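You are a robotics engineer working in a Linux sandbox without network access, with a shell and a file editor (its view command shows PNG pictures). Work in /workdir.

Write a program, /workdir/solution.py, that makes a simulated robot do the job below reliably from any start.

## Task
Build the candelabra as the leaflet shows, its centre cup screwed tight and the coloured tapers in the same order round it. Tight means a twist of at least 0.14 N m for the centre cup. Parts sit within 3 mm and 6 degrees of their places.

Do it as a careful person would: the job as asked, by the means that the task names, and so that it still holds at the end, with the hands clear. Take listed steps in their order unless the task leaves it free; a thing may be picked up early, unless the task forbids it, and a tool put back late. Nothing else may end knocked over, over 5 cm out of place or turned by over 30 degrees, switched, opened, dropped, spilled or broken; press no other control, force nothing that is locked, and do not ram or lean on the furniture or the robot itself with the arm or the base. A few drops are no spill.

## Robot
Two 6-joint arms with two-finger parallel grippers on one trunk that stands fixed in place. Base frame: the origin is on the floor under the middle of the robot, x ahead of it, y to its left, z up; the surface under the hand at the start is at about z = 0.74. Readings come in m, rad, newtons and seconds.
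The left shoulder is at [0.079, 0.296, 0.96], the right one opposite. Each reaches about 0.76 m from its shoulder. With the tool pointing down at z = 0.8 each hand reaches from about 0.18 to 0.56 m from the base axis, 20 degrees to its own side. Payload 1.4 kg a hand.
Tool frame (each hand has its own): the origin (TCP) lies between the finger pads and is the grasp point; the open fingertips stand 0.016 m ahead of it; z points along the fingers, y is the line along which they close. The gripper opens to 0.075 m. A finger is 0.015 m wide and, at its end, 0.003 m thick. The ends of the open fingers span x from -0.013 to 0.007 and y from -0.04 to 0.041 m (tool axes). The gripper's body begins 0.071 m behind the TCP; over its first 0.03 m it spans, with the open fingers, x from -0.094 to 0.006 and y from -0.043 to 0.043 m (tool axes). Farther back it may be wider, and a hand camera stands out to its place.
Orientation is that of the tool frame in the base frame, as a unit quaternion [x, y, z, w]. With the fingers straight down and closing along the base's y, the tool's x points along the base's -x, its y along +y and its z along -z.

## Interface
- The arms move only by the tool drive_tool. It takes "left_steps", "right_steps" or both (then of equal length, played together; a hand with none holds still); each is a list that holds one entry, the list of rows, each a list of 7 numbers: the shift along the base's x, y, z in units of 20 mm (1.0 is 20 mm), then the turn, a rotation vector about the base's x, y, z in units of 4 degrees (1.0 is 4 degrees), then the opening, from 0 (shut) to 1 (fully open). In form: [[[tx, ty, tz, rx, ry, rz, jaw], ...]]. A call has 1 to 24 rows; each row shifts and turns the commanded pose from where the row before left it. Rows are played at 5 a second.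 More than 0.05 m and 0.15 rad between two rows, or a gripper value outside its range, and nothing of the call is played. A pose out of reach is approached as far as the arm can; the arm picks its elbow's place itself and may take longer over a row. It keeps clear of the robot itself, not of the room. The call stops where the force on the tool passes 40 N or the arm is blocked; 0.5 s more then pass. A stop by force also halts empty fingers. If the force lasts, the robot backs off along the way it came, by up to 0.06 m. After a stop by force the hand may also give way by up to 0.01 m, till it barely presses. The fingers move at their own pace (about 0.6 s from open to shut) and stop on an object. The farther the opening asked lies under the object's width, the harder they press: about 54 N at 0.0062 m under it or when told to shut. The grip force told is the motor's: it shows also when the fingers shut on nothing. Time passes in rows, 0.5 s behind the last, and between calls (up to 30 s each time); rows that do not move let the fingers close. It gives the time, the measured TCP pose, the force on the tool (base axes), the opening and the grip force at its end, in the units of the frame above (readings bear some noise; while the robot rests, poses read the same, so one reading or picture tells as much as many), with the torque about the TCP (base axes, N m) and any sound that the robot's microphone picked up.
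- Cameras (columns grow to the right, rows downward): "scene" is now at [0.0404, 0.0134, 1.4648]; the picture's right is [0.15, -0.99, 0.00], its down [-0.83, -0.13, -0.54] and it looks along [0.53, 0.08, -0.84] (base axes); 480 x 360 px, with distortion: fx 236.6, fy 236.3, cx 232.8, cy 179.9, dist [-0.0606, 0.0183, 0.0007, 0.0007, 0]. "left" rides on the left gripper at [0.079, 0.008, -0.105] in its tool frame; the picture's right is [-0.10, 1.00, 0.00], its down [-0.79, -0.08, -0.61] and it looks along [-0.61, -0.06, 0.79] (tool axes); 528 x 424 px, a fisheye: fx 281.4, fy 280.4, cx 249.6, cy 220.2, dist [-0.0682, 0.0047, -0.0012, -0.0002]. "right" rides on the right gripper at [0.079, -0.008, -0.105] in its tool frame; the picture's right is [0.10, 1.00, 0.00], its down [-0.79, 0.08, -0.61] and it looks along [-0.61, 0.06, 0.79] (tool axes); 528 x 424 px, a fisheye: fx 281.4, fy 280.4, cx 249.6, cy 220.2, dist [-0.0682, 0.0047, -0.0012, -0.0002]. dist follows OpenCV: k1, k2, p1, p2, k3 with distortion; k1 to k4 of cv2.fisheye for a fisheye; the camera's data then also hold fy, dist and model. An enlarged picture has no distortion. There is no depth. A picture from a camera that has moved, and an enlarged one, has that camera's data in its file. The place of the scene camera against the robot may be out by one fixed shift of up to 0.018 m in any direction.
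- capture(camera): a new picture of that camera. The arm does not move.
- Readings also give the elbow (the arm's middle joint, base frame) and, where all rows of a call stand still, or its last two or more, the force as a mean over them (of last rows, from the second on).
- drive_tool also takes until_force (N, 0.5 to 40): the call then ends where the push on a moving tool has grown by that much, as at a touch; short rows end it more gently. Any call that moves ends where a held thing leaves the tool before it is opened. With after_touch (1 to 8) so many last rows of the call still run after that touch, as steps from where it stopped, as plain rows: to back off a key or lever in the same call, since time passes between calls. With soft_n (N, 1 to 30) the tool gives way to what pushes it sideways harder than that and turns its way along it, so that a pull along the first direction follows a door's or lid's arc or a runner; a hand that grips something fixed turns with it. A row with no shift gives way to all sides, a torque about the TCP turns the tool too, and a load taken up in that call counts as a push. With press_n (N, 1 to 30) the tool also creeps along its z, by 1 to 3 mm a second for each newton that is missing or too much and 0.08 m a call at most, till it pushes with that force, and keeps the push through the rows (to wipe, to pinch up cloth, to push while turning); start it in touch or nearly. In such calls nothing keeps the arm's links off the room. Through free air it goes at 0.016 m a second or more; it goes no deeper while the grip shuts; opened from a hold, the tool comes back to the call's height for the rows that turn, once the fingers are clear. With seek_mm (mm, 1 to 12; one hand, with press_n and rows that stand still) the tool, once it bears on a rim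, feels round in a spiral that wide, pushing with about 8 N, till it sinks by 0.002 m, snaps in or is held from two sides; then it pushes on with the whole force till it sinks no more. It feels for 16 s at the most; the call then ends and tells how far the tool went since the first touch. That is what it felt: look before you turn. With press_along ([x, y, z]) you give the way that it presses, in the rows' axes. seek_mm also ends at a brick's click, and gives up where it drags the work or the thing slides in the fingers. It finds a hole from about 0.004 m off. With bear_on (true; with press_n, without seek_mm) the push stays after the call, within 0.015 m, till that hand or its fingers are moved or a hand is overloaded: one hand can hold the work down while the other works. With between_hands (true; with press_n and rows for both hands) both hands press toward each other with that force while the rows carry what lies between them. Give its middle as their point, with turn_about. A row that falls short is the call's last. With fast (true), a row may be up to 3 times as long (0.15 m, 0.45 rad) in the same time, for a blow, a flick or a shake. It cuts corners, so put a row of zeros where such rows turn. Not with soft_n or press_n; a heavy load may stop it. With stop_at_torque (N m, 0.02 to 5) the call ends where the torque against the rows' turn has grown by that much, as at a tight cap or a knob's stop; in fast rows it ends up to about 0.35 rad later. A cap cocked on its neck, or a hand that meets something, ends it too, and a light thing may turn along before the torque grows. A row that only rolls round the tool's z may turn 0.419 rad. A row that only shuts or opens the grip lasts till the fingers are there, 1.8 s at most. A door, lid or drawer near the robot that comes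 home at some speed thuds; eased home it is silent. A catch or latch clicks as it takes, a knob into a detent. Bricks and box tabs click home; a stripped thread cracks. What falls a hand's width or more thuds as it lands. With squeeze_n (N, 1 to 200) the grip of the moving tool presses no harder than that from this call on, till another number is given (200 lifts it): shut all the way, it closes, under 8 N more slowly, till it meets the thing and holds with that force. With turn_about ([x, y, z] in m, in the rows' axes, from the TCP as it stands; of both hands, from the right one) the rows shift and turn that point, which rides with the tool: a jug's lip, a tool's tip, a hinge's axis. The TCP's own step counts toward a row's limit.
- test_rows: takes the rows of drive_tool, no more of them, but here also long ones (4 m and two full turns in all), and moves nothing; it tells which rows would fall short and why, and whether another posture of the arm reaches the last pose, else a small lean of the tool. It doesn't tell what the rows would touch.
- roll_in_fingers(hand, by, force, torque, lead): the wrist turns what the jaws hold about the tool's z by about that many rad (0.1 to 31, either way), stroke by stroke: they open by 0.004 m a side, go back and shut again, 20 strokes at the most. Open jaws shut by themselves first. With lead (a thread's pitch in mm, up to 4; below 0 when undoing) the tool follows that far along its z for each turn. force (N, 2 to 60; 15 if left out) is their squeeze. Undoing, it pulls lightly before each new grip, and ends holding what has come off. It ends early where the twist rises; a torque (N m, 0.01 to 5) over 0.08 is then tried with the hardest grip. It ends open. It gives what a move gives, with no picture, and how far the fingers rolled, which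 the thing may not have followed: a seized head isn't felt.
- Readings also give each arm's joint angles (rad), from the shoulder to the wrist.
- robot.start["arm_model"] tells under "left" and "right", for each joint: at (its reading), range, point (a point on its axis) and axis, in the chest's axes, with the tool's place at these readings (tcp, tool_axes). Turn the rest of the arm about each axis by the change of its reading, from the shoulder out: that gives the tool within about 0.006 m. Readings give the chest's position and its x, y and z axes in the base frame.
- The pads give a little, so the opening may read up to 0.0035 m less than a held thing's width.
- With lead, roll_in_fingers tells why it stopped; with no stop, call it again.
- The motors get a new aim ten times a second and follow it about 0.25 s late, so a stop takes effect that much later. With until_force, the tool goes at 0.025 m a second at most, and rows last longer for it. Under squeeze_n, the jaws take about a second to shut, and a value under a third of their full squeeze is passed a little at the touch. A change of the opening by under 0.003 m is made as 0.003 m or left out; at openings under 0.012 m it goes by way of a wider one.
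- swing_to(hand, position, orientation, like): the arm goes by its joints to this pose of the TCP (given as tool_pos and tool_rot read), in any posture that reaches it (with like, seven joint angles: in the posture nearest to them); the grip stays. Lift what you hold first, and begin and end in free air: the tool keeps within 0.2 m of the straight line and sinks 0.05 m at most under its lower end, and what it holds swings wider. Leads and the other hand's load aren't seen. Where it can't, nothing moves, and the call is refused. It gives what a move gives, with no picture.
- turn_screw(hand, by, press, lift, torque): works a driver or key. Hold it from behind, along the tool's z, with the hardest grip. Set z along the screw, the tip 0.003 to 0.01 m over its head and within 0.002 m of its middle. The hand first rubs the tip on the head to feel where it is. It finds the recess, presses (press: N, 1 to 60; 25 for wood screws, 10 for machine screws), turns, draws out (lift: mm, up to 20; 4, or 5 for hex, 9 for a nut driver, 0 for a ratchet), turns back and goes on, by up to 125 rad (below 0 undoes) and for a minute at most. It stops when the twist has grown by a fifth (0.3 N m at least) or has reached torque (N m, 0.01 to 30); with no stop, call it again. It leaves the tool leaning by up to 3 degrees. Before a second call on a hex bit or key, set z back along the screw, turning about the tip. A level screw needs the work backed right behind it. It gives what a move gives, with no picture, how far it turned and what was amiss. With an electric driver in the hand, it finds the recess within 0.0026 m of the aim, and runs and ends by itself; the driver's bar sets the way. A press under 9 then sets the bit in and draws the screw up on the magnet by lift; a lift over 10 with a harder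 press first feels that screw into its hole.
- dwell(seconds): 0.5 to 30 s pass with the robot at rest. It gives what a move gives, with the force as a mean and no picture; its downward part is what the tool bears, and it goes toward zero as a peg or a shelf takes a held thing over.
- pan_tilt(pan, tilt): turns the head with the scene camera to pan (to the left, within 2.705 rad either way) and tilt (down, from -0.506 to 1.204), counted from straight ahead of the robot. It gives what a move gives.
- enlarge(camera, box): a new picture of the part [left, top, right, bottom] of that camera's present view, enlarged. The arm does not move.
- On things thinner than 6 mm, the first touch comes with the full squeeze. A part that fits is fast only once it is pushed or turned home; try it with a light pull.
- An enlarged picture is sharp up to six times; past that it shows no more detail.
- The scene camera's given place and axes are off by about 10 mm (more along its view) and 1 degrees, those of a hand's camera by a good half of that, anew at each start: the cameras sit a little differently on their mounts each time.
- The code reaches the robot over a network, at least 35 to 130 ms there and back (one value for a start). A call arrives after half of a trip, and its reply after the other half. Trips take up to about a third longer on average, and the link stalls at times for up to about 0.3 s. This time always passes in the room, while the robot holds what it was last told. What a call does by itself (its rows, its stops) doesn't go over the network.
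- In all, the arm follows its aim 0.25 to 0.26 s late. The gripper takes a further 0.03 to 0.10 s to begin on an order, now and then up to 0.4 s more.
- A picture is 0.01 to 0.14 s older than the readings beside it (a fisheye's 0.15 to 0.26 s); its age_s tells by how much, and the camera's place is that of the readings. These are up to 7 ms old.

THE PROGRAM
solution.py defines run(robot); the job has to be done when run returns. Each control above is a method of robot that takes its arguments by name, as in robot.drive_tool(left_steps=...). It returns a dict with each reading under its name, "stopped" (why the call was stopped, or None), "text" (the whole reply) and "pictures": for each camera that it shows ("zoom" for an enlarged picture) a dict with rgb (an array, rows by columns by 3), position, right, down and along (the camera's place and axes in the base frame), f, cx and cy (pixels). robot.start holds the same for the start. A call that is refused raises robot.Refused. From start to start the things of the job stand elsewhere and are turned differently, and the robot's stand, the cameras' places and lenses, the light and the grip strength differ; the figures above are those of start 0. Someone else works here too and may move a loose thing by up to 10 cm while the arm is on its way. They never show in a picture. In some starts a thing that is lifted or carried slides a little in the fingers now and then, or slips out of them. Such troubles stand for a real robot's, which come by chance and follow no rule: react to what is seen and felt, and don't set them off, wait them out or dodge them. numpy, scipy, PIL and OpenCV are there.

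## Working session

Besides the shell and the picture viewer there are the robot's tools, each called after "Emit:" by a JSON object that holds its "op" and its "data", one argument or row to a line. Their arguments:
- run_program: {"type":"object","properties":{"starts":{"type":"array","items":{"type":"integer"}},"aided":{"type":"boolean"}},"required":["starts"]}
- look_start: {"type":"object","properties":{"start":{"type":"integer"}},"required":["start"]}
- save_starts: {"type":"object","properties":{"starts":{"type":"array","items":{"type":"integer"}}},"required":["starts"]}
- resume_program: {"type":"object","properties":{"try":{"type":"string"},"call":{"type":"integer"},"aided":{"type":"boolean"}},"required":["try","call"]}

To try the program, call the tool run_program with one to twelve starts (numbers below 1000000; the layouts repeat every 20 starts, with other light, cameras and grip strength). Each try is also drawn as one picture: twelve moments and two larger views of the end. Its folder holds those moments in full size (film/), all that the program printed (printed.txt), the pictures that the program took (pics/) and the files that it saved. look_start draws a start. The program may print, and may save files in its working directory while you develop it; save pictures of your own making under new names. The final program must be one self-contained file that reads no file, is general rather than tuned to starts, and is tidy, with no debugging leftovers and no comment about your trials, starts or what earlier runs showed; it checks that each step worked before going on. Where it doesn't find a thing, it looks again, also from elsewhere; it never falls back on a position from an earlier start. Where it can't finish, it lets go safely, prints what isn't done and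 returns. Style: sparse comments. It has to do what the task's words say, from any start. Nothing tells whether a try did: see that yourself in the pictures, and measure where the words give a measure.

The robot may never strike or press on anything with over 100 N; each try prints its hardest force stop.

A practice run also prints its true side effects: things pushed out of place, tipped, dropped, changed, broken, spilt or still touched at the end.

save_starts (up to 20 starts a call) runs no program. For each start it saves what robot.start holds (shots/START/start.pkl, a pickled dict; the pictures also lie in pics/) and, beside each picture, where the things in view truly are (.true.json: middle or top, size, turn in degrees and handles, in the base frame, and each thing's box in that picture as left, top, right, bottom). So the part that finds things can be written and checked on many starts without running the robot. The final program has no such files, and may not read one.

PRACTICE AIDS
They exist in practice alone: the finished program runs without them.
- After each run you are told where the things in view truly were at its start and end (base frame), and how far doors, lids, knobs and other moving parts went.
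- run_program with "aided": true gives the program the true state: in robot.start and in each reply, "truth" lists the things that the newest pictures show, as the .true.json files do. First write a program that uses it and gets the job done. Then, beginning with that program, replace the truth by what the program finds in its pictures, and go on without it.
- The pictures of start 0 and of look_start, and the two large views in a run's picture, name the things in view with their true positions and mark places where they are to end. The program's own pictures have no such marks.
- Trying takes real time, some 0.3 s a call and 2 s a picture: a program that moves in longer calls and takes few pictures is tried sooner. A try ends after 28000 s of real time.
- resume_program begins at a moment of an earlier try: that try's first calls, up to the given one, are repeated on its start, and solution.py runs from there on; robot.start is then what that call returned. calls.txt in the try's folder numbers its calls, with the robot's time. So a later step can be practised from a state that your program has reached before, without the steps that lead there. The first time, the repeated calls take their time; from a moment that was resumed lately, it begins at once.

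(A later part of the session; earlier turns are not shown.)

```bash
cd /workdir; ls runs/019_start54 | head -20; ls runs/019_start54 | wc -l; awk '/call 5[0-9]/,0' runs/019_start54/log.txt | head -150 | cut -c1-260
```

```text
calls.txt
film
film.png
log.txt
looks.pkl
m0014.png
m0079.png
m0147.png
m0210.png
m0306.png
m0342.png
m0368.png
m0398.png
m0424.png
m0450.png
m0477.png
m0499.png
m0524.png
m0549.png
m0574.png
68
>> slide_foot foot   call 52
>> take foot  call 52
   route 2 nodes
   #53 drive_tool t=95.2 l n=12 F=[-0.4 0.4 0.6] w=74.9  
LOOK #54 ok foot moved [0.1 0.2 0.9] [-0.2 0.2 -0.0] fo0.75/334 ar0.77/173 bo0.72/40 ce0.00/0 bo0.00/0 0.2s
   #55 drive_tool t=97.1 l n=5 F=[-0.1 1.1 0.5] w=74.9  
LOOK #56 ok foot moved [-0.1 -0.0 -0.2] [-0.0 0.0 -0.1] fo0.74/320 ar0.77/156 bo0.76/49 ce0.00/0 bo0.52/7 0.3s
   #57 drive_tool t=98.9 l n=4 F=[-0.7 1.5 0.6] w=74.9  
   #58 drive_tool t=100.4 l n=1 F=[-2.6 2.1 0.6] w=63.4  
   #59 drive_tool t=103.0 l n=10 F=[-0.8 2.9 3.7] w=63.4  
   #60 drive_tool t=103.8 l n=1 F=[-2.2 2.9 1.0] w=63.4  
   #61 drive_tool t=104.8 l n=1 F=[-0.8 0.6 -0.8] w=74.9  
   #62 drive_tool t=106.4 l n=5 F=[0.2 0.8 -0.5] w=74.9  
LOOK #63 ok foot moved [-2.6 -0.9 0.7] [-0.1 0.0 -0.2] fo0.74/318 ar0.75/146 bo0.70/38 ce0.65/125 bo0.00/0 0.4s
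   next_move left arm at [0.542 0.295 0.770] tilt 3 lean 30 -> [0.402 0.053 0.828]
>> take arm  call 63
   route 2 nodes
   #64 drive_tool t=113.2 l n=18 F=[0.3 0.6 0.1] w=46.0  
LOOK #65 ok arm moved [-1.6 5.2 1.5] [-1.3 0.0 -0.1] ar0.85/314 bo0.80/208 ar0.00/0 ar0.76/263 ce0.70/73 0.3s
   #66 drive_tool t=115.2 l n=5 F=[-0.9 -0.5 0.3] w=46.0  
LOOK #67 ok arm moved [-0.5 1.2 -0.3] [0.2 0.1 0.2] ar0.84/310 bo0.71/191 ar0.00/0 ar0.76/216 ce0.50/10 0.2s
   #68 drive_tool t=116.9 l n=4 F=[-1.0 -0.5 -0.3] w=46.0  
   #69 drive_tool t=117.9 l n=1 F=[-2.2 -0.6 0.6] w=27.0  
   #70 drive_tool t=119.4 l n=6 F=[1.4 -0.4 -1.3] w=0.0 stopped in row 6 (left hand): the held thing left the tool; the commanded pose is now the measured one 
PRINT Trouble: the left arm was stopped: stopped in row 6 (left hand): the held thing left the tool; the commanded pose is now the measured one. call 70
   #71 drive_tool t=120.2 l n=1 F=[-0.2 0.0 0.7] w=0.0  
   #72 drive_tool t=121.4 l n=1 F=[0.2 0.4 -0.3] w=46.3  
   route 1 nodes
   #73 drive_tool t=125.2 l n=15 F=[1.2 1.7 0.5] w=46.3  
SURVEY call 79 found 19 members 1 foot [0.384 0.062 0.740] 116  8s ['yellow', 'orange', 'pink', 'blue', 'teal']
   next_move left arm at [0.438 0.306 0.770] tilt 2 lean 10 -> [0.364 0.059 0.828]
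>> take arm  call 79
   route 1 nodes
   #80 drive_tool t=139.7 l n=19 F=[-3.9 -0.8 -0.3] w=46.3  
LOOK #81 ok arm moved [-0.7 -1.3 -1.1] [-0.0 -1.3 0.4] ar0.81/249 bo0.59/354 ar0.76/248 ar0.76/105 ce0.75/187 0.4s
   #82 drive_tool t=141.6 l n=4 F=[0.1 0.0 -0.5] w=46.3  
LOOK #83 ok arm moved [0.2 -0.2 -0.2] [0.1 0.1 -0.1] ar0.82/247 bo0.61/264 ar0.74/215 ar0.74/62 ce0.75/150 0.4s
   #84 drive_tool t=143.5 l n=4 F=[1.2 0.2 0.9] w=46.3  
   #85 drive_tool t=145.0 l n=1 F=[0.0 1.3 1.5] w=26.5  
   #86 drive_tool t=146.8 l n=6 F=[0.1 0.1 -1.2] w=26.5  
LOOK #87 ok arm moved [-0.1 -0.1 1.6] [-0.3 0.3 0.4] held [-0.1 -0.1 1.6] [-0.3 0.3 0.4] ar0.72/241 bo0.66/166 ar0.77/217 ar0.72/52 ce0.78/82 0.4s
>> mount arm call 87
   route 3 nodes
   #88 drive_tool t=152.6 l n=19 F=[-0.6 1.8 -0.2] w=26.5  
LOOK #89 ok foot moved [0.5 -0.6 0.1] [-0.1 0.0 0.1] held [0.2 -0.0 -0.7] [0.3 0.2 -0.2] fo0.72/271 ar0.69/241 ar0.61/17 bo0.67/155 ce0.00/0 0.5s
   #90 drive_tool t=154.5 l n=4 F=[0.6 -0.5 -1.1] w=26.5  
   #91 drive_tool t=155.5 l n=2 F=[0.3 0.1 -0.3] w=26.5  
   above True [2.1 1.6 -3.9] fo0.49/107 ar0.86/81
LOOK #92 ok foot moved [0.3 -0.1 0.0] [-0.0 -0.0 0.1] held [-13.4 14.8 -0.0] [-2.3 -2.1 -12.0] fo0.60/378 ar0.77/249 ar0.39/29 bo0.67/148 ce0.00/0 1.5s
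   lower to 24.0: [0.7 -20.7 25.8] [-1.6 1.8 12.3]
   #94 drive_tool t=159.2 l n=7 F=[-0.8 -1.4 -0.8] w=26.5  
   #95 drive_tool t=160.2 l n=2 F=[0.3 -1.5 -1.1] w=26.5  
   #96 drive_tool t=161.2 l n=2 F=[1.4 -0.6 0.2] w=26.5  
   #97 drive_tool t=162.1 l n=2 F=[1.3 -1.1 -1.2] w=26.5  
   above True [0.5 -1.0 1.2] fo0.47/105 ar0.75/89
LOOK #98 ok foot moved [-0.5 -0.4 -0.5] [0.1 0.1 0.2] held [-0.2 -0.9 -1.1] [0.5 -0.6 0.4] fo0.56/467 ar0.71/256 ar0.69/17 bo0.69/101 ce0.75/340 1.2s
   lower to 24.0: [-0.7 1.9 25.4] [0.2 0.7 -0.6]
   #100 drive_tool t=164.6 l n=2 F=[1.2 -1.8 -1.2] w=26.5  
   above True [-0.3 1.7 -3.1] fo0.46/110 ar0.73/89
LOOK #101 ok foot moved [-0.6 0.2 0.5] [-0.1 -0.0 -0.6] held [-0.1 -0.2 -0.4] [0.0 -0.3 0.2] fo0.56/475 ar0.72/255 ar0.59/12 bo0.69/103 ce0.74/346 1.3s
   lower to 24.0: [0.7 0.8 24.2] [0.0 0.7 -1.0]
   #103 drive_tool t=167.4 l n=4 F=[-1.9 1.1 4.2] w=26.5  
   above True [-0.3 -0.0 0.2] fo0.47/102 ar0.75/92
LOOK #104 ok foot moved [0.5 0.7 1.0] [-0.2 -0.0 -0.0] held [-2.5 -0.7 -6.1] [1.1 -3.9 -0.0] fo0.57/458 ar0.71/245 ar0.34/4 bo0.70/102 ce0.74/342 1.4s
   lower to 13.0: [-3.1 0.8 28.1] [-1.2 4.4 -0.2]
   #106 drive_tool t=174.3 l n=24 F=[-1.3 1.2 3.5] w=26.5  
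   #107 drive_tool t=177.1 l n=11 F=[-1.3 0.8 1.8] w=26.5  
   above True [-1.0 0.4 -0.2] fo0.55/131 ar0.69/112
LOOK #108 ok foot moved [2.0 -0.5 -0.3] [0.1 -0.1 -0.3] held [-2.3 -0.1 -5.2] [0.2 -3.7 -0.0] fo0.57/486 ar0.66/259 ar0.00/0 bo0.69/71 ce0.71/301 1.5s
   wiggle to 14.0: [-5.3 1.9 28.3] [-0.9 3.8 -0.3] C
   #110 drive_tool t=180.1 l n=3 F=[-1.7 2.1 1.9] w=26.5  
   #111 drive_tool t=181.3 l n=3 F=[-0.4 2.1 0.9] w=26.5  
   #112 drive_tool t=182.5 l n=3 F=[0.0 -0.2 2.3] w=26.5  
   #113 drive_tool t=183.5 l n=2 F=[-0.4 0.6 3.1] w=26.5  
   above True [-1.2 0.1 -0.1] fo0.60/140 ar0.69/124
LOOK #114 ok foot moved [1.0 2.0 0.6] [-0.4 0.2 -0.8] held [-1.8 -0.2 -5.2] [0.3 -3.5 0.0] fo0.60/468 ar0.66/260 ar0.00/0 bo0.67/49 ce0.74/168 1.6s
   lower to 24.0: [-5.2 2.1 29.8] [-1.3 3.2 -1.0]
   #116 drive_tool t=186.4 l n=3 F=[0.9 0.4 2.7] w=26.5  
   #117 drive_tool t=187.4 l n=2 F=[1.2 -0.2 2.8] w=26.5  
   #118 drive_tool t=188.4 l n=2 F=[0.2 -0.8 3.1] w=26.5  
   #119 drive_tool t=189.4 l n=2 F=[-0.2 -1.4 3.8] w=26.5  
   above True [2.0 0.5 -2.7] fo0.59/139 ar0.71/126
LOOK #120 ok foot moved [-1.4 1.2 0.3] [-0.2 0.0 -0.1] held [-4.8 2.2 -3.3] [-0.1 -3.6 -1.7] fo0.61/438 ar0.67/253 ar0.00/0 bo0.70/38 ce0.65/15 1.3s
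   lower to 24.0: [-2.4 -1.4 25.7] [-1.0 2.1 1.7]
   #122 drive_tool t=192.3 l n=4 F=[0.3 -0.5 2.9] w=26.5  
   #123 drive_tool t=193.2 l n=2 F=[1.1 -0.5 2.9] w=26.5  
   #124 drive_tool t=194.2 l n=2 F=[1.0 0.0 3.4] w=26.5  
   above True [0.2 0.3 -0.8] fo0.58/144 ar0.73/130
LOOK #125 ok foot moved [0.9 -0.4 0.2] [-0.1 0.1 -0.0] held [-1.2 0.5 -3.1] [0.4 -2.0 -0.4] fo0.61/435 ar0.69/255 ar0.00/0 bo0.67/28 ce0.00/0 1.3s
   lower to 24.0: [-2.5 -2.6 25.9] [-0.9 2.4 0.5]
   #127 drive_tool t=197.1 l n=4 F=[-1.9 -0.3 4.0] w=26.5  
   above True [-0.5 -0.1 0.3] fo0.55/142 ar0.72/143
LOOK #128 ok foot moved [-0.5 0.4 -0.3] [0.0 -0.1 -0.2] held [-1.5 0.2 -15.2] [-0.2 -9.5 -0.1] fo0.60/381 ar0.71/299 ar0.00/0 bo0.51/10 ce0.00/0 1.0s
   lower to 13.0: [-1.0 -2.3 29.3] [-5.1 7.1 -0.9]
   #130 drive_tool t=203.7 l n=24 F=[1.2 -1.4 1.3] w=26.5  
   #131 drive_tool t=207.7 l n=17 F=[-0.7 0.5 1.7] w=26.5  
   above True [-0.3 -2.4 5.5] fo0.62/149 ar0.70/149
LOOK #132 ok foot moved [2.4 -0.5 0.6] [-0.2 0.3 -0.0] held [0.2 0.8 -15.8] [-0.2 -9.1 -0.6] fo0.61/327 ar0.62/305 ar0.00/0 bo0.00/0 ce0.00/0 1.6s
   wiggle to 14.0: [1.0 -3.2 29.5] [-4.0 6.4 -1.1] C
   #134 drive_tool t=211.5 l n=7 F=[-0.3 0.5 -1.3] w=26.5  
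PRINT Trouble: something is in the way of the left hand. call 134
   #135 drive_tool t=213.3 l n=6 F=[0.5 0.8 -1.4] w=26.5  
   route 2 nodes
   #136 drive_tool t=217.5 l n=16 F=[0.6 -1.8 -1.2] w=26.5  
   #137 pan_tilt t=218.8 l n=0 F=[-0.7 -0.8 -1.6] w=26.5  
   #138 capture t=0.0 l n=0 F=[] w=0.0  
SURVEY call 147 found 19 members 1 foot [0.382 0.063 0.740] 117  8s ['yellow', 'orange', 'pink', 'blue', 'teal']
>> mount arm call 147
   route 2 nodes
   #148 drive_tool t=232.1 l n=18 F=[-2.1 1.4 -1.6] w=26.5  
LOOK #149 ok foot moved [1.3 -2.0 -1.5] [0.4 0.3 0.3] held [-0.2 -0.2 1.1] [-0.2 0.4 0.1] fo0.59/171 ar0.63/182 ar0.00/0 bo0.00/0 ce0.00/0 1.4s
   #150 drive_tool t=234.8 l n=3 F=[0.3 0.0 0.0] w=26.5  
   #151 drive_tool t=235.8 l n=2 F=[-0.5 0.5 1.3] w=26.5  
   #152 drive_tool t=236.8 l n=2 F=[-0.3 0.7 1.3] w=26.5  
   #153 drive_tool t=237.8 l n=2 F=[-0.9 1.2 2.3] w=26.5  
   above True [0.7 -0.1 0.8] fo0.66/229 ar0.72/139
LOOK #154 ok foot moved [0.4 -0.4 0.3] [-0.1 0.5 -0.2] held [0.2 0.2 -1.2] [0.2 -0.4 -0.1] fo0.63/385 ar0.68/294 ar0.00/0 bo0.00/0 ce0.00/0 1.6s
   lower to 24.0: [1.1 -0.6 25.6] [-0.3 0.5 0.2]
   #156 drive_tool t=240.6 l n=2 F=[-1.1 0.9 2.5] w=26.5  
   #157 drive_tool t=241.6 l n=2 F=[-1.7 1.8 2.5] w=26.5  
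   #158 drive_tool t=242.6 l n=2 F=[-1.3 1.6 3.3] w=26.5  
   above True [1.0 -0.8 1.6] fo0.67/225 ar0.71/141
LOOK #159 ok foot moved [-0.6 -1.4 -0.4] [0.1 -0.0 0.1] held [-0.4 1.1 -0.8] [0.3 -0.2 -0.7] fo0.63/380 ar0.66/296 ar0.00/0 bo0.00/0 ce0.00/0 1.3s
   lower to 24.0: [0.8 -1.6 26.0] [-0.3 0.8 1.0]
   #161 drive_tool t=245.1 l n=2 F=[-1.4 1.0 4.4] w=26.5  
   #162 drive_tool t=246.1 l n=2 F=[-1.3 1.8 3.5] w=26.5  
   #163 drive_tool t=247.2 l n=2 F=[-1.4 1.4 4.8] w=26.5  
   above True [-2.3 -3.2 5.1] fo0.68/219 ar0.71/142
LOOK #164 ok foot moved [0.2 0.0 0.3] [-0.2 -0.3 0.1] held [0.2 -0.1 -2.1] [-0.1 -1.4 0.0] fo0.65/408 ar0.58/305 ar0.00/0 bo0.00/0 ce0.00/0 1.1s
   lower to 24.0: [-2.2 1.1 26.0] [0.1 2.1 0.1]
   #166 drive_tool t=249.8 l n=4 F=[-2.1 0.3 4.3] w=26.5  
   above True [3.4 -2.0 1.7] fo0.64/179 ar0.68/156
LOOK #167 ok foot moved [-1.4 0.9 -0.9] [0.3 0.3 -0.0] held [2.0 0.5 -10.6] [0.2 -6.9 -0.3] fo0.62/332 ar0.62/317 ar0.00/0 bo0.00/0 ce0.00/0 1.4s
   lower to 13.0: [-0.6 2.3 26.0] [-3.4 6.3 -0.4]
   #169 drive_tool t=256.8 l n=24 F=[-3.3 0.3 4.4] w=26.5  
   #170 drive_tool t=261.0 l n=18 F=[-1.4 0.7 4.7] w=26.5  
   above True [0.5 -8.0 11.9] fo0.59/257 ar0.66/143
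LOOK #171 ok foot moved [-0.5 0.9 2.1] [-0.5 0.8 -0.2] held [2.8 -2.8 -4.8] [-1.1 -4.1 1.7] fo0.58/368 ar0.55/327 ar0.00/0 bo0.00/0 ce0.00/0 1.6s
   wiggle to 14.0: [-1.6 7.8 25.3] [-0.2 3.6 -1.7] C
   #173 drive_tool t=263.9 l n=3 F=[-1.7 -0.3 1.5] w=26.5  
   #174 drive_tool t=265.1 l n=3 F=[-1.2 -0.7 2.3] w=26.5  
   #175 drive_tool t=266.3 l n=3 F=[-0.7 -1.6 2.5] w=26.5  
   #176 drive_tool t=267.3 l n=2 F=[-1.3 -1.4 1.9] w=26.5  
   above True [-0.4 -4.4 7.2] fo0.66/324 ar0.69/149
LOOK #177 ok foot moved [-0.1 0.6 0.9] [0.4 -0.7 0.3] held [-9.5 7.3 3.1] [3.7 -2.4 -3.7] fo0.61/435 ar0.58/311 ar0.00/0 bo0.00/0 ce0.00/0 1.6s
   lower to 24.0: [-3.9 -9.4 17.1] [-1.0 1.0 4.7]
   #179 drive_tool t=270.6 l n=4 F=[-0.9 0.9 0.9] w=26.5  
   #180 drive_tool t=272.0 l n=4 F=[-1.5 0.2 -0.4] w=26.5  
   #181 drive_tool t=273.1 l n=3 F=[-1.8 0.3 -0.9] w=26.5  
   above True [2.3 -3.3 3.6] fo0.60/350 ar0.70/141
```

```bash
cd /workdir; cat src/50_hand.py; cat dev/zoom.py; sed -n 55,82p src/85_work.py
```

```text
# ---------------------------------------------------------------- arms

class Chain:
    """The six moving joints of an arm; all methods take one posture or a stack of them."""

    REST = np.array([0, 0, 90, 90, 90, 0]) * DEG

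    def __init__(self, model, chest):
        self.moving = [i for i, (low, high) in enumerate(model["range"]) if high > low]
        self.low, self.high = np.array(model["range"])[self.moving].T
        self.zero = np.array(model["at"])[self.moving]
        self.points = apply(chest, np.array(model["point"])[self.moving])
        self.axes = unit(np.array(model["axis"])[self.moving]) @ chest[:3, :3].T
        self.tool = chest @ pose(Rotation.from_matrix(np.array(model["tool_axes"]).T).as_matrix(), model["tcp"])
        self.tool, self.points, self.axes = self.links(self.REST)
        self.zero = self.REST
        self.base = self.points[0] * (1, 1, 0)
        self.wrist = np.r_[self.points[5, :2], self.points[4, 2]]

    def links(self, q):
        """The tool's pose, and a point and the axis of each joint."""
        angles = (np.asarray(q) - self.zero)[..., None, None]
        T, points, axes = np.broadcast_to(np.eye(4), angles.shape[:-3] + (4, 4)), [], []
        for i, (point, axis) in enumerate(zip(self.points, self.axes)):
            points.append(T[..., :3, :3] @ point + T[..., :3, 3])
            axes.append(T[..., :3, :3] @ axis)
            twist = np.zeros((4, 4))
            twist[:3] = np.c_[skew(axis), np.cross(point, axis)]
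            angle = angles[..., i, :, :]
            T = T @ (np.eye(4) + np.sin(angle) * twist + (1 - np.cos(angle)) * (twist @ twist))
        return T @ self.tool, np.stack(points, -2), np.stack(axes, -2)

    def place(self, q):
        return self.links(q)[0]

    def jacobian(self, q):
        T, points, axes = self.links(q)
        return np.c_[np.cross(axes, T[:3, 3] - points), axes].T

    def solve(self, T):
        """The joint angles for a pose, and how much room they leave (negative: out of reach)."""
        T = T @ inv(self.tool)
        wrist = T[..., :3, :3] @ self.wrist + T[..., :3, 3] - self.base
        swing = np.arctan2(wrist[..., 1], wrist[..., 0])
        cos, sin = np.cos(swing)[..., None], np.sin(swing)[..., None]
        out, across = cos * T[..., 0, :3] + sin * T[..., 1, :3], cos * T[..., 1, :3] - sin * T[..., 0, :3]
        pitch = np.arctan2(out[..., 2], T[..., 2, 2])
        lean, roll = -np.arcsin(np.clip(across[..., 2], -1, 1)), np.arctan2(across[..., 0], across[..., 1])
        shoulder, elbow, knuckle, centre = (np.vstack([self.points[1:4], self.wrist]) - self.base) @ (1, 0, 1j)
        span = np.hypot(wrist[..., 0], wrist[..., 1]) + 1j * wrist[..., 2] - shoulder
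        span = span - (centre - knuckle) * np.exp(-1j * pitch)
        upper, fore = elbow - shoulder, knuckle - elbow
        cosine = (abs(span) ** 2 - abs(upper) ** 2 - abs(fore) ** 2) / (2 * abs(upper) * abs(fore))
        bend = np.arccos(np.clip(cosine, -1, 1))
        second = np.angle(fore / upper) + bend
        first = -np.angle(span / (upper + fore * np.exp(-1j * second)))
        q = self.REST + np.stack([swing * self.axes[0, 2], first, second, wrap(pitch - first - second),
                                  lean * self.axes[4, 0], roll * self.axes[5, 2]], -1)
        room = np.minimum(q - self.low, self.high - q).min(-1)
        return q, np.minimum(np.minimum(room, (0.93 - cosine) * 1.5), 1.25 - abs(lean))

    def loads(self, q):
        """The torque that the arm's own weight puts on each joint."""
        T, points, axes = self.links(q)
        masses = [(1.3, 1, (points[..., 1, :] + points[..., 2, :]) / 2),
                  (1.0, 2, (points[..., 2, :] + points[..., 3, :]) / 2), (0.4, 3, points[..., 4, :]),
                  (0.9, 5, T[..., :3, :3] @ (-0.035, 0, -0.12) + T[..., :3, 3])]
        torque = 0
        for mass, last, centre in masses:
            moment = np.cross(centre[..., None, :] - points, -9.81 * mass * UP)
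            torque = torque + (moment * axes).sum(-1) * (np.arange(6) <= last)
        return torque


class Link:
    """The calls to the robot, and its newest readings."""

    def __init__(self, robot):
        self.robot, self.readings = robot, dict(robot.start)
        self.gains = {camera: colour_gain(data["rgb"]) for camera, data in robot.start["pictures"].items()}

    def call(self, name, **arguments):
        try:
            reply = getattr(self.robot, name)(**arguments)
        except self.robot.Refused as refusal:
            raise Failed(f"{name} was refused: {refusal}") from None
        self.readings.update(reply)
        return reply

    def enlarge(self, camera, box):
        data = self.call("enlarge", camera=camera, box=[int(round(v)) for v in box])["pictures"]["zoom"]
        return {**data, "rgb": np.clip(data["rgb"] * self.gains[camera], 0, 255).astype(np.uint8)}

    def close_up(self, camera, view, points, margin, least, most):
        """An enlarged picture's data that shows the points, or at least the first; view is the whole picture."""
        pixels = view.project(points)
        whole = np.array([view.width, view.height], float)
        low, high = np.clip(pixels.min(0) - margin, 0, whole), np.clip(pixels.max(0) + margin, 0, whole)
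        size = whole * np.clip(((high - low) / whole).max(), least, most)
        corner = np.clip((low + high - size) / 2, pixels[0] - 0.8 * size, pixels[0] - 0.2 * size)
        corner = np.clip(corner, 0, whole - size)
        return self.enlarge(camera, np.r_[corner, corner + size])


class Hand:
    """One arm and its gripper. Poses are where the hand truly is, as far as pictures have told."""

    # The error's terms: joint offsets, give per unit of load, a shift of the base, a passing remainder.
    USUAL = np.zeros(21)
    DOUBT = np.r_[np.full(6, 0.02), 0, 0.004, 0.006, 0.03, 0.03, 0.03, np.full(3, 8 * MM), spread(2, 0.5)]
    PLAY = np.array([3.3, 10, 8, 6, 6.5, 6]) * 1e-3
    JOINT_SETS = np.array(list(itertools.product((0, 1), repeat=6)))

    def __init__(self, link, side):
        self.link, self.side = link, side
        start = link.readings
        chest = pose(Rotation.from_matrix(np.array(start["chest axes"]).T).as_matrix(), start["chest position"])
        self.chain = Chain(start["arm_model"][side], chest)
        self.error, self.doubt = self.USUAL.copy(), np.diag(self.DOUBT ** 2)
        self.play, self.lag = self.PLAY.copy(), np.zeros(6)
        self.body, self.held, self.jaw = Body(side, None, np.eye(4)), None, 1.0
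        self.q = self.joints()
        self.update()
        data = start["pictures"][side]
        self.view = Picture(data, self.body, inv(self.chain.place(self.q)) @ Picture.stated_pose(data))

    def reading(self, name):
        return self.link.readings[f"{self.side}_{name}"]

    @property
    def T(self):
        return self.body.T

    @property
    def width(self):
        return self.reading("gripper_width")

    def joints(self):
        """The joint readings, made finer by those of the tool's pose."""
        q = np.array(self.reading("joint angles"))[self.chain.moving]
        read = pose(Rotation.from_quat(self.reading("tool_rot")).as_matrix(), self.reading("tool_pos"))
        weight = np.repeat([5e3, 1e3], 3)
        A = np.vstack([self.chain.jacobian(q) * weight[:, None], 1.6e3 * np.eye(6)])
        return q + np.linalg.lstsq(A, np.r_[between(self.chain.place(q), read) * weight, np.zeros(6)], rcond=None)[0]

    def bent_by(self, q):
        return self.error[:6] + self.error[6:12] * self.chain.loads(q)

    def place(self, q):
        T = self.chain.place(q + self.bent_by(q))
        T[..., :3, :3] = rot(self.error[18:]) @ T[..., :3, :3]
        T[..., :3, 3] += self.error[12:15] + self.error[15:18]
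        return T

    def solve(self, T):
        T = np.array(T)
        T[..., :3, :3] = rot(-self.error[18:]) @ T[..., :3, :3]
        T[..., :3, 3] -= self.error[12:15] + self.error[15:18]
        true, _ = self.chain.solve(T)
        q = true - self.bent_by(true - self.bent_by(true))
        return q, np.minimum(self.chain.solve(T)[1], self.chain.solve(self.chain.place(q))[1])

    def slopes(self):
        J = self.chain.jacobian(self.q + self.bent_by(self.q))
        return np.c_[J, J * self.chain.loads(self.q), np.eye(6, 3), np.eye(6)]

    def tie(self):
        H = np.kron(np.eye(2), self.T[:3, :3].T) @ self.slopes()
        return Tie(self.body, H @ self.doubt @ H.T + np.diag(spread(0.3, 0.1) ** 2))

    def learn(self, covariance):
        """Takes up the pose that a fit has given the hand's body."""
        seen, H = self.T.copy(), self.slopes()
        expected = H @ self.doubt @ H.T
        gain = self.doubt @ H.T @ np.linalg.inv(expected)
        for _ in range(3):
            self.error += gain @ between(self.place(self.q), seen)
        self.doubt += gain @ (covariance - expected) @ gain.T
        if self.held:
            self.held.seat = inv(seen) @ self.held.T
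        self.update()

    def update(self):
        q = self.joints()
        kept = np.r_[np.ones(15), np.full(6, math.exp(-0.01 - norm(q - self.q) / 0.8))]
        self.q, self.error = q, self.error * kept
        self.doubt = self.doubt * np.outer(kept, kept) + np.diag((1 - kept ** 2) * self.DOUBT ** 2)
        self.body.T, self.body.shape = self.place(q), gripper_shape(round(self.width / MM * 2) / 2)
        if self.held:
            self.held.T = self.T @ self.held.seat

    def picture(self, points, margin):
        data = self.link.close_up(self.side, self.view, points, margin, 0.4, 0.6)
        return Picture(data, self.body, self.view.mount)

    def calibrate(self):
        """Finds how the camera sits on the hand, by a picture of the open fingers."""
        picture = self.picture(self.body.point(np.vstack([finger_sections(75, s)[:4, 0] for s in (-1, 1)])), 45)
        camera = picture.carrier = Body("camera", None, self.T.copy())
        fit = Fit([picture], [self.body], [Tie(camera, spread(5, 0.45))])
        results = []
        for camera.T in [backed(self.T, by * MM) for by in (-8, 0, 8)]:
            fit.seek(picture, [self.body], 60).refine((4, 3, 2, 1.2, 1))
            results.append((fit.match, picture.T))
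        match, T = max(results, key=lambda result: result[0])
        if match > 0.62:
            self.view.mount = inv(self.T) @ T
        return match > 0.62

    def send(self, aims, still=0, **options):
        """Commands the motors through a list of postures, one row each."""
        start, before = self.q + self.lag, self.q
        poses = self.chain.place(np.vstack([start] + list(aims) + [aims[-1]] * still))
        scale = np.repeat([20 * MM, 4 * DEG], 3)
        rows = [[float(v) for v in between(a, b) / scale] + [self.jaw] for a, b in zip(poses, poses[1:])]
        for i in range(0, len(rows), 24):
            reply = self.link.call("drive_tool", **{f"{self.side}_steps": [rows[i:i + 24]]}, **options)
            self.update()
            self.lag = aims[min(i + 24, len(aims)) - 1] - self.q
            if reply["stopped"] or "out of reach" in reply["text"] and abs(self.lag).max() > 0.05:
                self.lag = np.zeros(6)
                if not reply["stopped"]:
                    self.ease_off()
                raise Stopped(f"the {self.side} arm was stopped: {reply['stopped'] or 'out of reach'}")
        return self.q - before

    def ease_off(self):
        """Takes back a command that has run far ahead of the arm."""
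        position = np.array(self.reading("tool_pos")) + 6 * MM * UP
        self.link.call("swing_to", hand=self.side, position=position.tolist(), orientation=list(self.reading("tool_rot")),
                       like=list(self.reading("joint angles")))
        self.update()

    def follow(self, path, step=0.035, free=True, still=0, **options):
        """Moves through the postures, commanding each joint ahead by what its friction takes."""
        path = np.vstack([self.q, path])
        fine = np.vstack([np.linspace(a, b, 12, endpoint=False) for a, b in zip(path, path[1:])] + [path[-1]])
        poses = self.chain.place(fine)
        moves = np.array([between(a, b) for a, b in zip(poses, poses[1:])]).reshape(-1, 2, 3)
        rows = np.r_[0, np.cumsum((np.linalg.norm(moves, axis=2) / (step, min(4 * step, 0.115))).max(1))]
        at = np.linspace(0, rows[-1], max(1, math.ceil(rows[-1])) + 1)
        postures = np.array([np.interp(at, rows, joint) for joint in fine.T]).T
        lag, anchor, aims = self.lag, self.q, []
        for q in postures[1:]:
            moving = abs(q - anchor) > 1e-3
            lag, anchor = np.where(moving, np.sign(q - anchor) * self.play, lag), np.where(moving, q, anchor)
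            aims.append(q + lag)
        turning = lag * self.lag < -0.8 * self.play ** 2
        moved = self.send(aims, still, **options)
        if free:
            beyond = np.clip(np.sign(lag) * self.lag - self.play, -8e-3, 8e-3) * turning * (norm(moved) < 0.1)
            self.play = np.clip(self.play + 0.12 * beyond, 0.4 * self.PLAY, 2 * self.PLAY)
            slid = (np.sign(lag) * moved > 8e-4) | (abs(postures - self.q).max(0) > 0.03)
            self.lag = np.where(slid, np.sign(lag) * self.play, np.clip(self.lag, 5e-4 - self.play, self.play - 5e-4))

    def through(self, poses, step=0.015, free=True, **options):
        q, room = self.solve(poses)
        if room.min() < -0.04:
            raise Failed(f"the {self.side} hand can't reach there")
        self.follow(np.clip(q, self.chain.low + 0.015, self.chain.high - 0.015), step, free, 1, **options)

    def line(self, goal, step=0.015, free=True):
        """Moves the hand straight to a pose."""
        way = between(self.T, goal)
        count = int(max(norm(way[:3]) / 0.015, norm(way[3:]) / 0.1)) + 1
        self.through([nudged(self.T, way * share) for share in np.linspace(0, 1, count + 1)[1:]], step, free)

    def misfit(self, goal, point):
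        return np.r_[apply(goal, point) - self.body.point(point), between(self.T, goal)[3:]]

    def nudge(self, goal, point, slack, free=True):
        """A short move toward a pose, by the joints that promise to land best: one that turns back lands worse."""
        J = self.chain.jacobian(self.q + self.bent_by(self.q))
        J[:3] -= skew(self.T[:3, :3] @ point) @ J[3:]
        A, wanted = J / slack[:, None] * self.JOINT_SETS[:, None], self.misfit(goal, point) / slack
        worth = np.linalg.norm(A, axis=1)
        normal = A.transpose(0, 2, 1) @ A + np.eye(6) * (0.002 * worth[:, None] ** 2 + 1)
        steps = np.linalg.solve(normal, (wanted @ A)[..., None])[..., 0]
        scatter = np.where(np.sign(steps) * self.lag > 0.6 * self.play, 8e-4, 0.35 * self.play) + 0.04 * abs(steps)
        cost = (((A @ steps[..., None])[..., 0] - wanted) ** 2 + (scatter * worth) ** 2).sum(1)
        step = steps[1 + cost[1:].argmin()]
        self.follow([self.q + np.where(abs(step) > 4e-4, np.sign(step) * np.maximum(abs(step), 1.1e-3), 0)], 0.005, free, 1)

    def settle(self, goal, point, slack, tries=6):
        """Moves to a pose, and corrects till a point that rides on the hand is in place within the slack."""
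        if norm(self.misfit(goal, point)[:3]) > 7 * MM:
            self.line(goal, 0.01)
        for done in range(tries):
            misfit = self.misfit(goal, point)
            if np.linalg.norm((misfit / slack).reshape(2, 3), axis=1).max() < 1:
                break
            if done and norm(misfit[:3]) > 9 * MM:
                raise Failed(f"something is in the way of the {self.side} hand")
            self.nudge(goal, point, slack)

    def relax(self):
        """Takes back whatever the motors are commanded beyond where they are."""
        self.send([self.q + np.clip(self.lag, -0.3 * self.play, 0.3 * self.play)])

    def open_to(self, width, squeeze=None):
        self.jaw = float(np.clip(width / 0.075, 0, 1))
        options = {"squeeze_n": squeeze} if squeeze else {}
        self.send([self.q + self.lag], **options)
        if width:
            self.lag = np.clip(self.lag, -self.play, self.play)
exec(open('/workdir/dev/devlib.py').read())
# zoom.py run:call ... -> crops round the looked-at point
ims=[]; R=int(os.environ.get('R',60)); S=int(os.environ.get('S',3))
for a in sys.argv[1:]:
    r,cs=a.split(':')
    for c in cs.split(','):
        D=run_data(r); c=min((x['call'] for x in D['looks'] if x['call']>=int(c))); fit,w=redo(r,c); pic=fit.pictures[0]; rec=[x for x in D['looks'] if x['call']==c][0]
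        pt=rec['args'][0][0] if rec['args'][0] else fit.shown[0].middle()
        if w.hand.held and rec['args'][0]: pt=w.hand.held.point(KINDS[w.hand.held.name].tip)
        px=pic.project(pt); im=overlay(pic,fit.shown,fit.others,S,False)
        im=cv2.getRectSubPix(im,(2*R*S,2*R*S),tuple(px*S)); cv2.putText(im,f'{r[-2:]}:{c}',(3,14),0,.5,(0,0,255),2); ims.append(im)
        ray=unit(pt-pic.T[:3,3]); print(c,'elev %.0f'%(math.asin(-ray[2])/DEG),' '.join('%s%.2f'%(b.name[:2],b.match) for b in fit.shown[:4]))
pack(ims,'/workdir/tmp/a.png',int(os.environ.get('W',1450)))
        framed = np.vstack([point, point + 0.04 * np.eye(3), point - 0.04 * np.eye(3)] + framed)
        pictures = [hand.picture(framed, 25)] + ([self.room.picture(framed)] if twice else [])
        lost = self.locate(pictures, wanted, point, 1) and self.locate(pictures, wanted, point, 4)
        if lost:
            raise Failed(f"the {lost.name} is not where it was expected")

    def locate(self, pictures, wanted, point, widen):
        """Fits the bodies round a point to the pictures; returns one of the wanted ones if it was not found."""
        hand, room, target, picture = self.hand, self.room, wanted[0], pictures[0]
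        seen = [b for b in room.boards + room.parts if in_sight(picture, b)]
        near = sorted(seen, key=lambda b: norm(b.middle() - point) - b.shape.radius)[:7]
        shown = list(dict.fromkeys(wanted + near))
        roots = {root_of(b) for b in shown}
        tied = [b for b in room.boards + room.parts if root_of(b) in roots]
        ties = {b: Tie(b, b.doubt, b.on, b.seat) for b in tied} | {hand.body: hand.tie()}
        if root_of(target) in room.parts:
            ties[root_of(target)].weight /= widen ** 2
        fit = Fit([picture], shown, list(ties.values()), room.boards + room.parts + [hand.body])
        before = {b: b.T for b in ties}
        reach = np.clip(3 * fit.slack(picture, target, target.middle()), 16, 130)
        standing = [b for b in shown if b is not hand.held]
        rigid = Fit([picture], standing, [ties[b] for b in (hand.body, hand.held) if b], fit.others)
        rigid.seek(picture, standing, reach, 4).refine((3, 2), 200)
        if hand.held:
            ties[hand.held].T = self.find_held(picture, fit.others)
        if target is not hand.held and target.match < 0.6:
            fit.seek(picture, [target], min(reach, 40 * widen), 2)
        fit.refine((3, 2, 1.2, 0.8))
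```

```bash
cd /workdir; awk '/LOOK #177/,/SURVEY call 210/' runs/019_start54/log.txt | cut -c1-230; R=110 S=2 python3 dev/zoom.py 019_start54:89,92,101,104,108,128,164,177,190
```

```text
LOOK #177 ok foot moved [-0.1 0.6 0.9] [0.4 -0.7 0.3] held [-9.5 7.3 3.1] [3.7 -2.4 -3.7] fo0.61/435 ar0.58/311 ar0.00/0 bo0.00/0 ce0.00/0 1.6s
   lower to 24.0: [-3.9 -9.4 17.1] [-1.0 1.0 4.7]
   #179 drive_tool t=270.6 l n=4 F=[-0.9 0.9 0.9] w=26.5  
   #180 drive_tool t=272.0 l n=4 F=[-1.5 0.2 -0.4] w=26.5  
   #181 drive_tool t=273.1 l n=3 F=[-1.8 0.3 -0.9] w=26.5  
   above True [2.3 -3.3 3.6] fo0.60/350 ar0.70/141
LOOK #182 ok foot moved [0.5 -1.2 2.3] [0.1 0.0 -0.2] held [-1.1 -1.1 2.2] [-1.9 0.1 -0.7] fo0.58/412 ar0.63/304 ar0.00/0 bo0.00/0 ce0.00/0 1.4s
   lower to 24.0: [-0.7 -1.3 22.7] [-1.6 -1.4 -1.3]
   #184 drive_tool t=275.7 l n=2 F=[-1.3 0.3 -0.2] w=26.5  
   #185 drive_tool t=276.7 l n=2 F=[-2.3 0.6 -0.4] w=26.5  
   #186 drive_tool t=277.7 l n=2 F=[-1.5 0.1 -0.4] w=26.5  
   above True [1.4 -1.2 2.4] fo0.59/340 ar0.71/142
LOOK #187 ok foot moved [-0.9 -0.1 -0.8] [0.3 -0.1 -0.1] held [-0.8 0.8 0.7] [-0.1 0.1 -0.5] fo0.57/401 ar0.65/306 ar0.00/0 bo0.00/0 ce0.00/0 1.2s
   lower to 24.0: [0.6 -0.6 22.5] [-1.5 -2.4 -0.8]
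   #189 drive_tool t=280.3 l n=3 F=[-1.9 -0.6 0.7] w=26.5  
   above True [-0.2 -1.5 2.4] fo0.60/332 ar0.73/143
LOOK #190 ok foot moved [-0.9 -0.0 -0.8] [0.2 -0.1 -0.1] held [0.1 -0.6 0.3] [-0.2 -0.1 0.3] fo0.58/390 ar0.64/308 ar0.00/0 bo0.00/0 ce0.00/0 1.3s
   lower to 13.0: [-1.0 3.0 13.3] [-0.8 -2.2 -2.0]
   #192 drive_tool t=287.2 l n=24 F=[-1.7 0.9 -0.4] w=26.5  
   #193 drive_tool t=289.8 l n=10 F=[2.0 -0.7 -1.4] w=26.5  
   above True [0.2 -4.1 7.9] fo0.63/303 ar0.70/141
LOOK #194 ok foot moved [1.9 -1.1 0.6] [0.0 -0.1 1.1] held [1.5 -0.0 -2.4] [1.4 -0.6 1.1] fo0.61/387 ar0.60/296 ar0.00/0 bo0.00/0 ce0.00/0 1.7s
   wiggle to -4.0: [0.3 -2.1 -4.5] [0.8 0.5 0.9] R
   #196 drive_tool t=292.4 l n=1 F=[1.1 -0.4 -1.8] w=26.5  
   #197 drive_tool t=293.4 l n=1 F=[0.7 -0.2 -0.9] w=45.5  
   #198 drive_tool t=295.0 l n=5 F=[-1.6 1.5 0.5] w=45.5  
LOOK #199 LOST arm moved [0.0 0.0 0.0] [0.0 0.0 0.0] ar0.15/253 fo0.67/206 ar0.00/0 bo0.00/0 bo0.00/0 1.1s
PRINT Trouble: the arm is not where it was expected. call 200
   route 1 nodes
   #201 drive_tool t=300.5 l n=17 F=[0.4 1.4 0.5] w=45.5  
SURVEY call 210 found 18 members 1 foot [0.383 0.063 0.740] 117  7s ['yellow', 'orange', 'pink', 'blue', 'teal']
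89 elev 43 fo0.72 ar0.69 ar0.61 bo0.67
92 elev 41 fo0.60 ar0.77 ar0.39 bo0.67
101 elev 43 fo0.56 ar0.72 ar0.59 bo0.69
104 elev 41 fo0.57 ar0.71 ar0.34 bo0.70
108 elev 44 fo0.57 ar0.66 ar0.00 bo0.69
128 elev 50 fo0.60 ar0.71 ar0.00 bo0.51
164 elev 60 fo0.65 ar0.58 ar0.00 bo0.00
177 elev 69 fo0.61 ar0.58 ar0.00 bo0.00
190 elev 72 fo0.58 ar0.64 ar0.00 bo0.00
```

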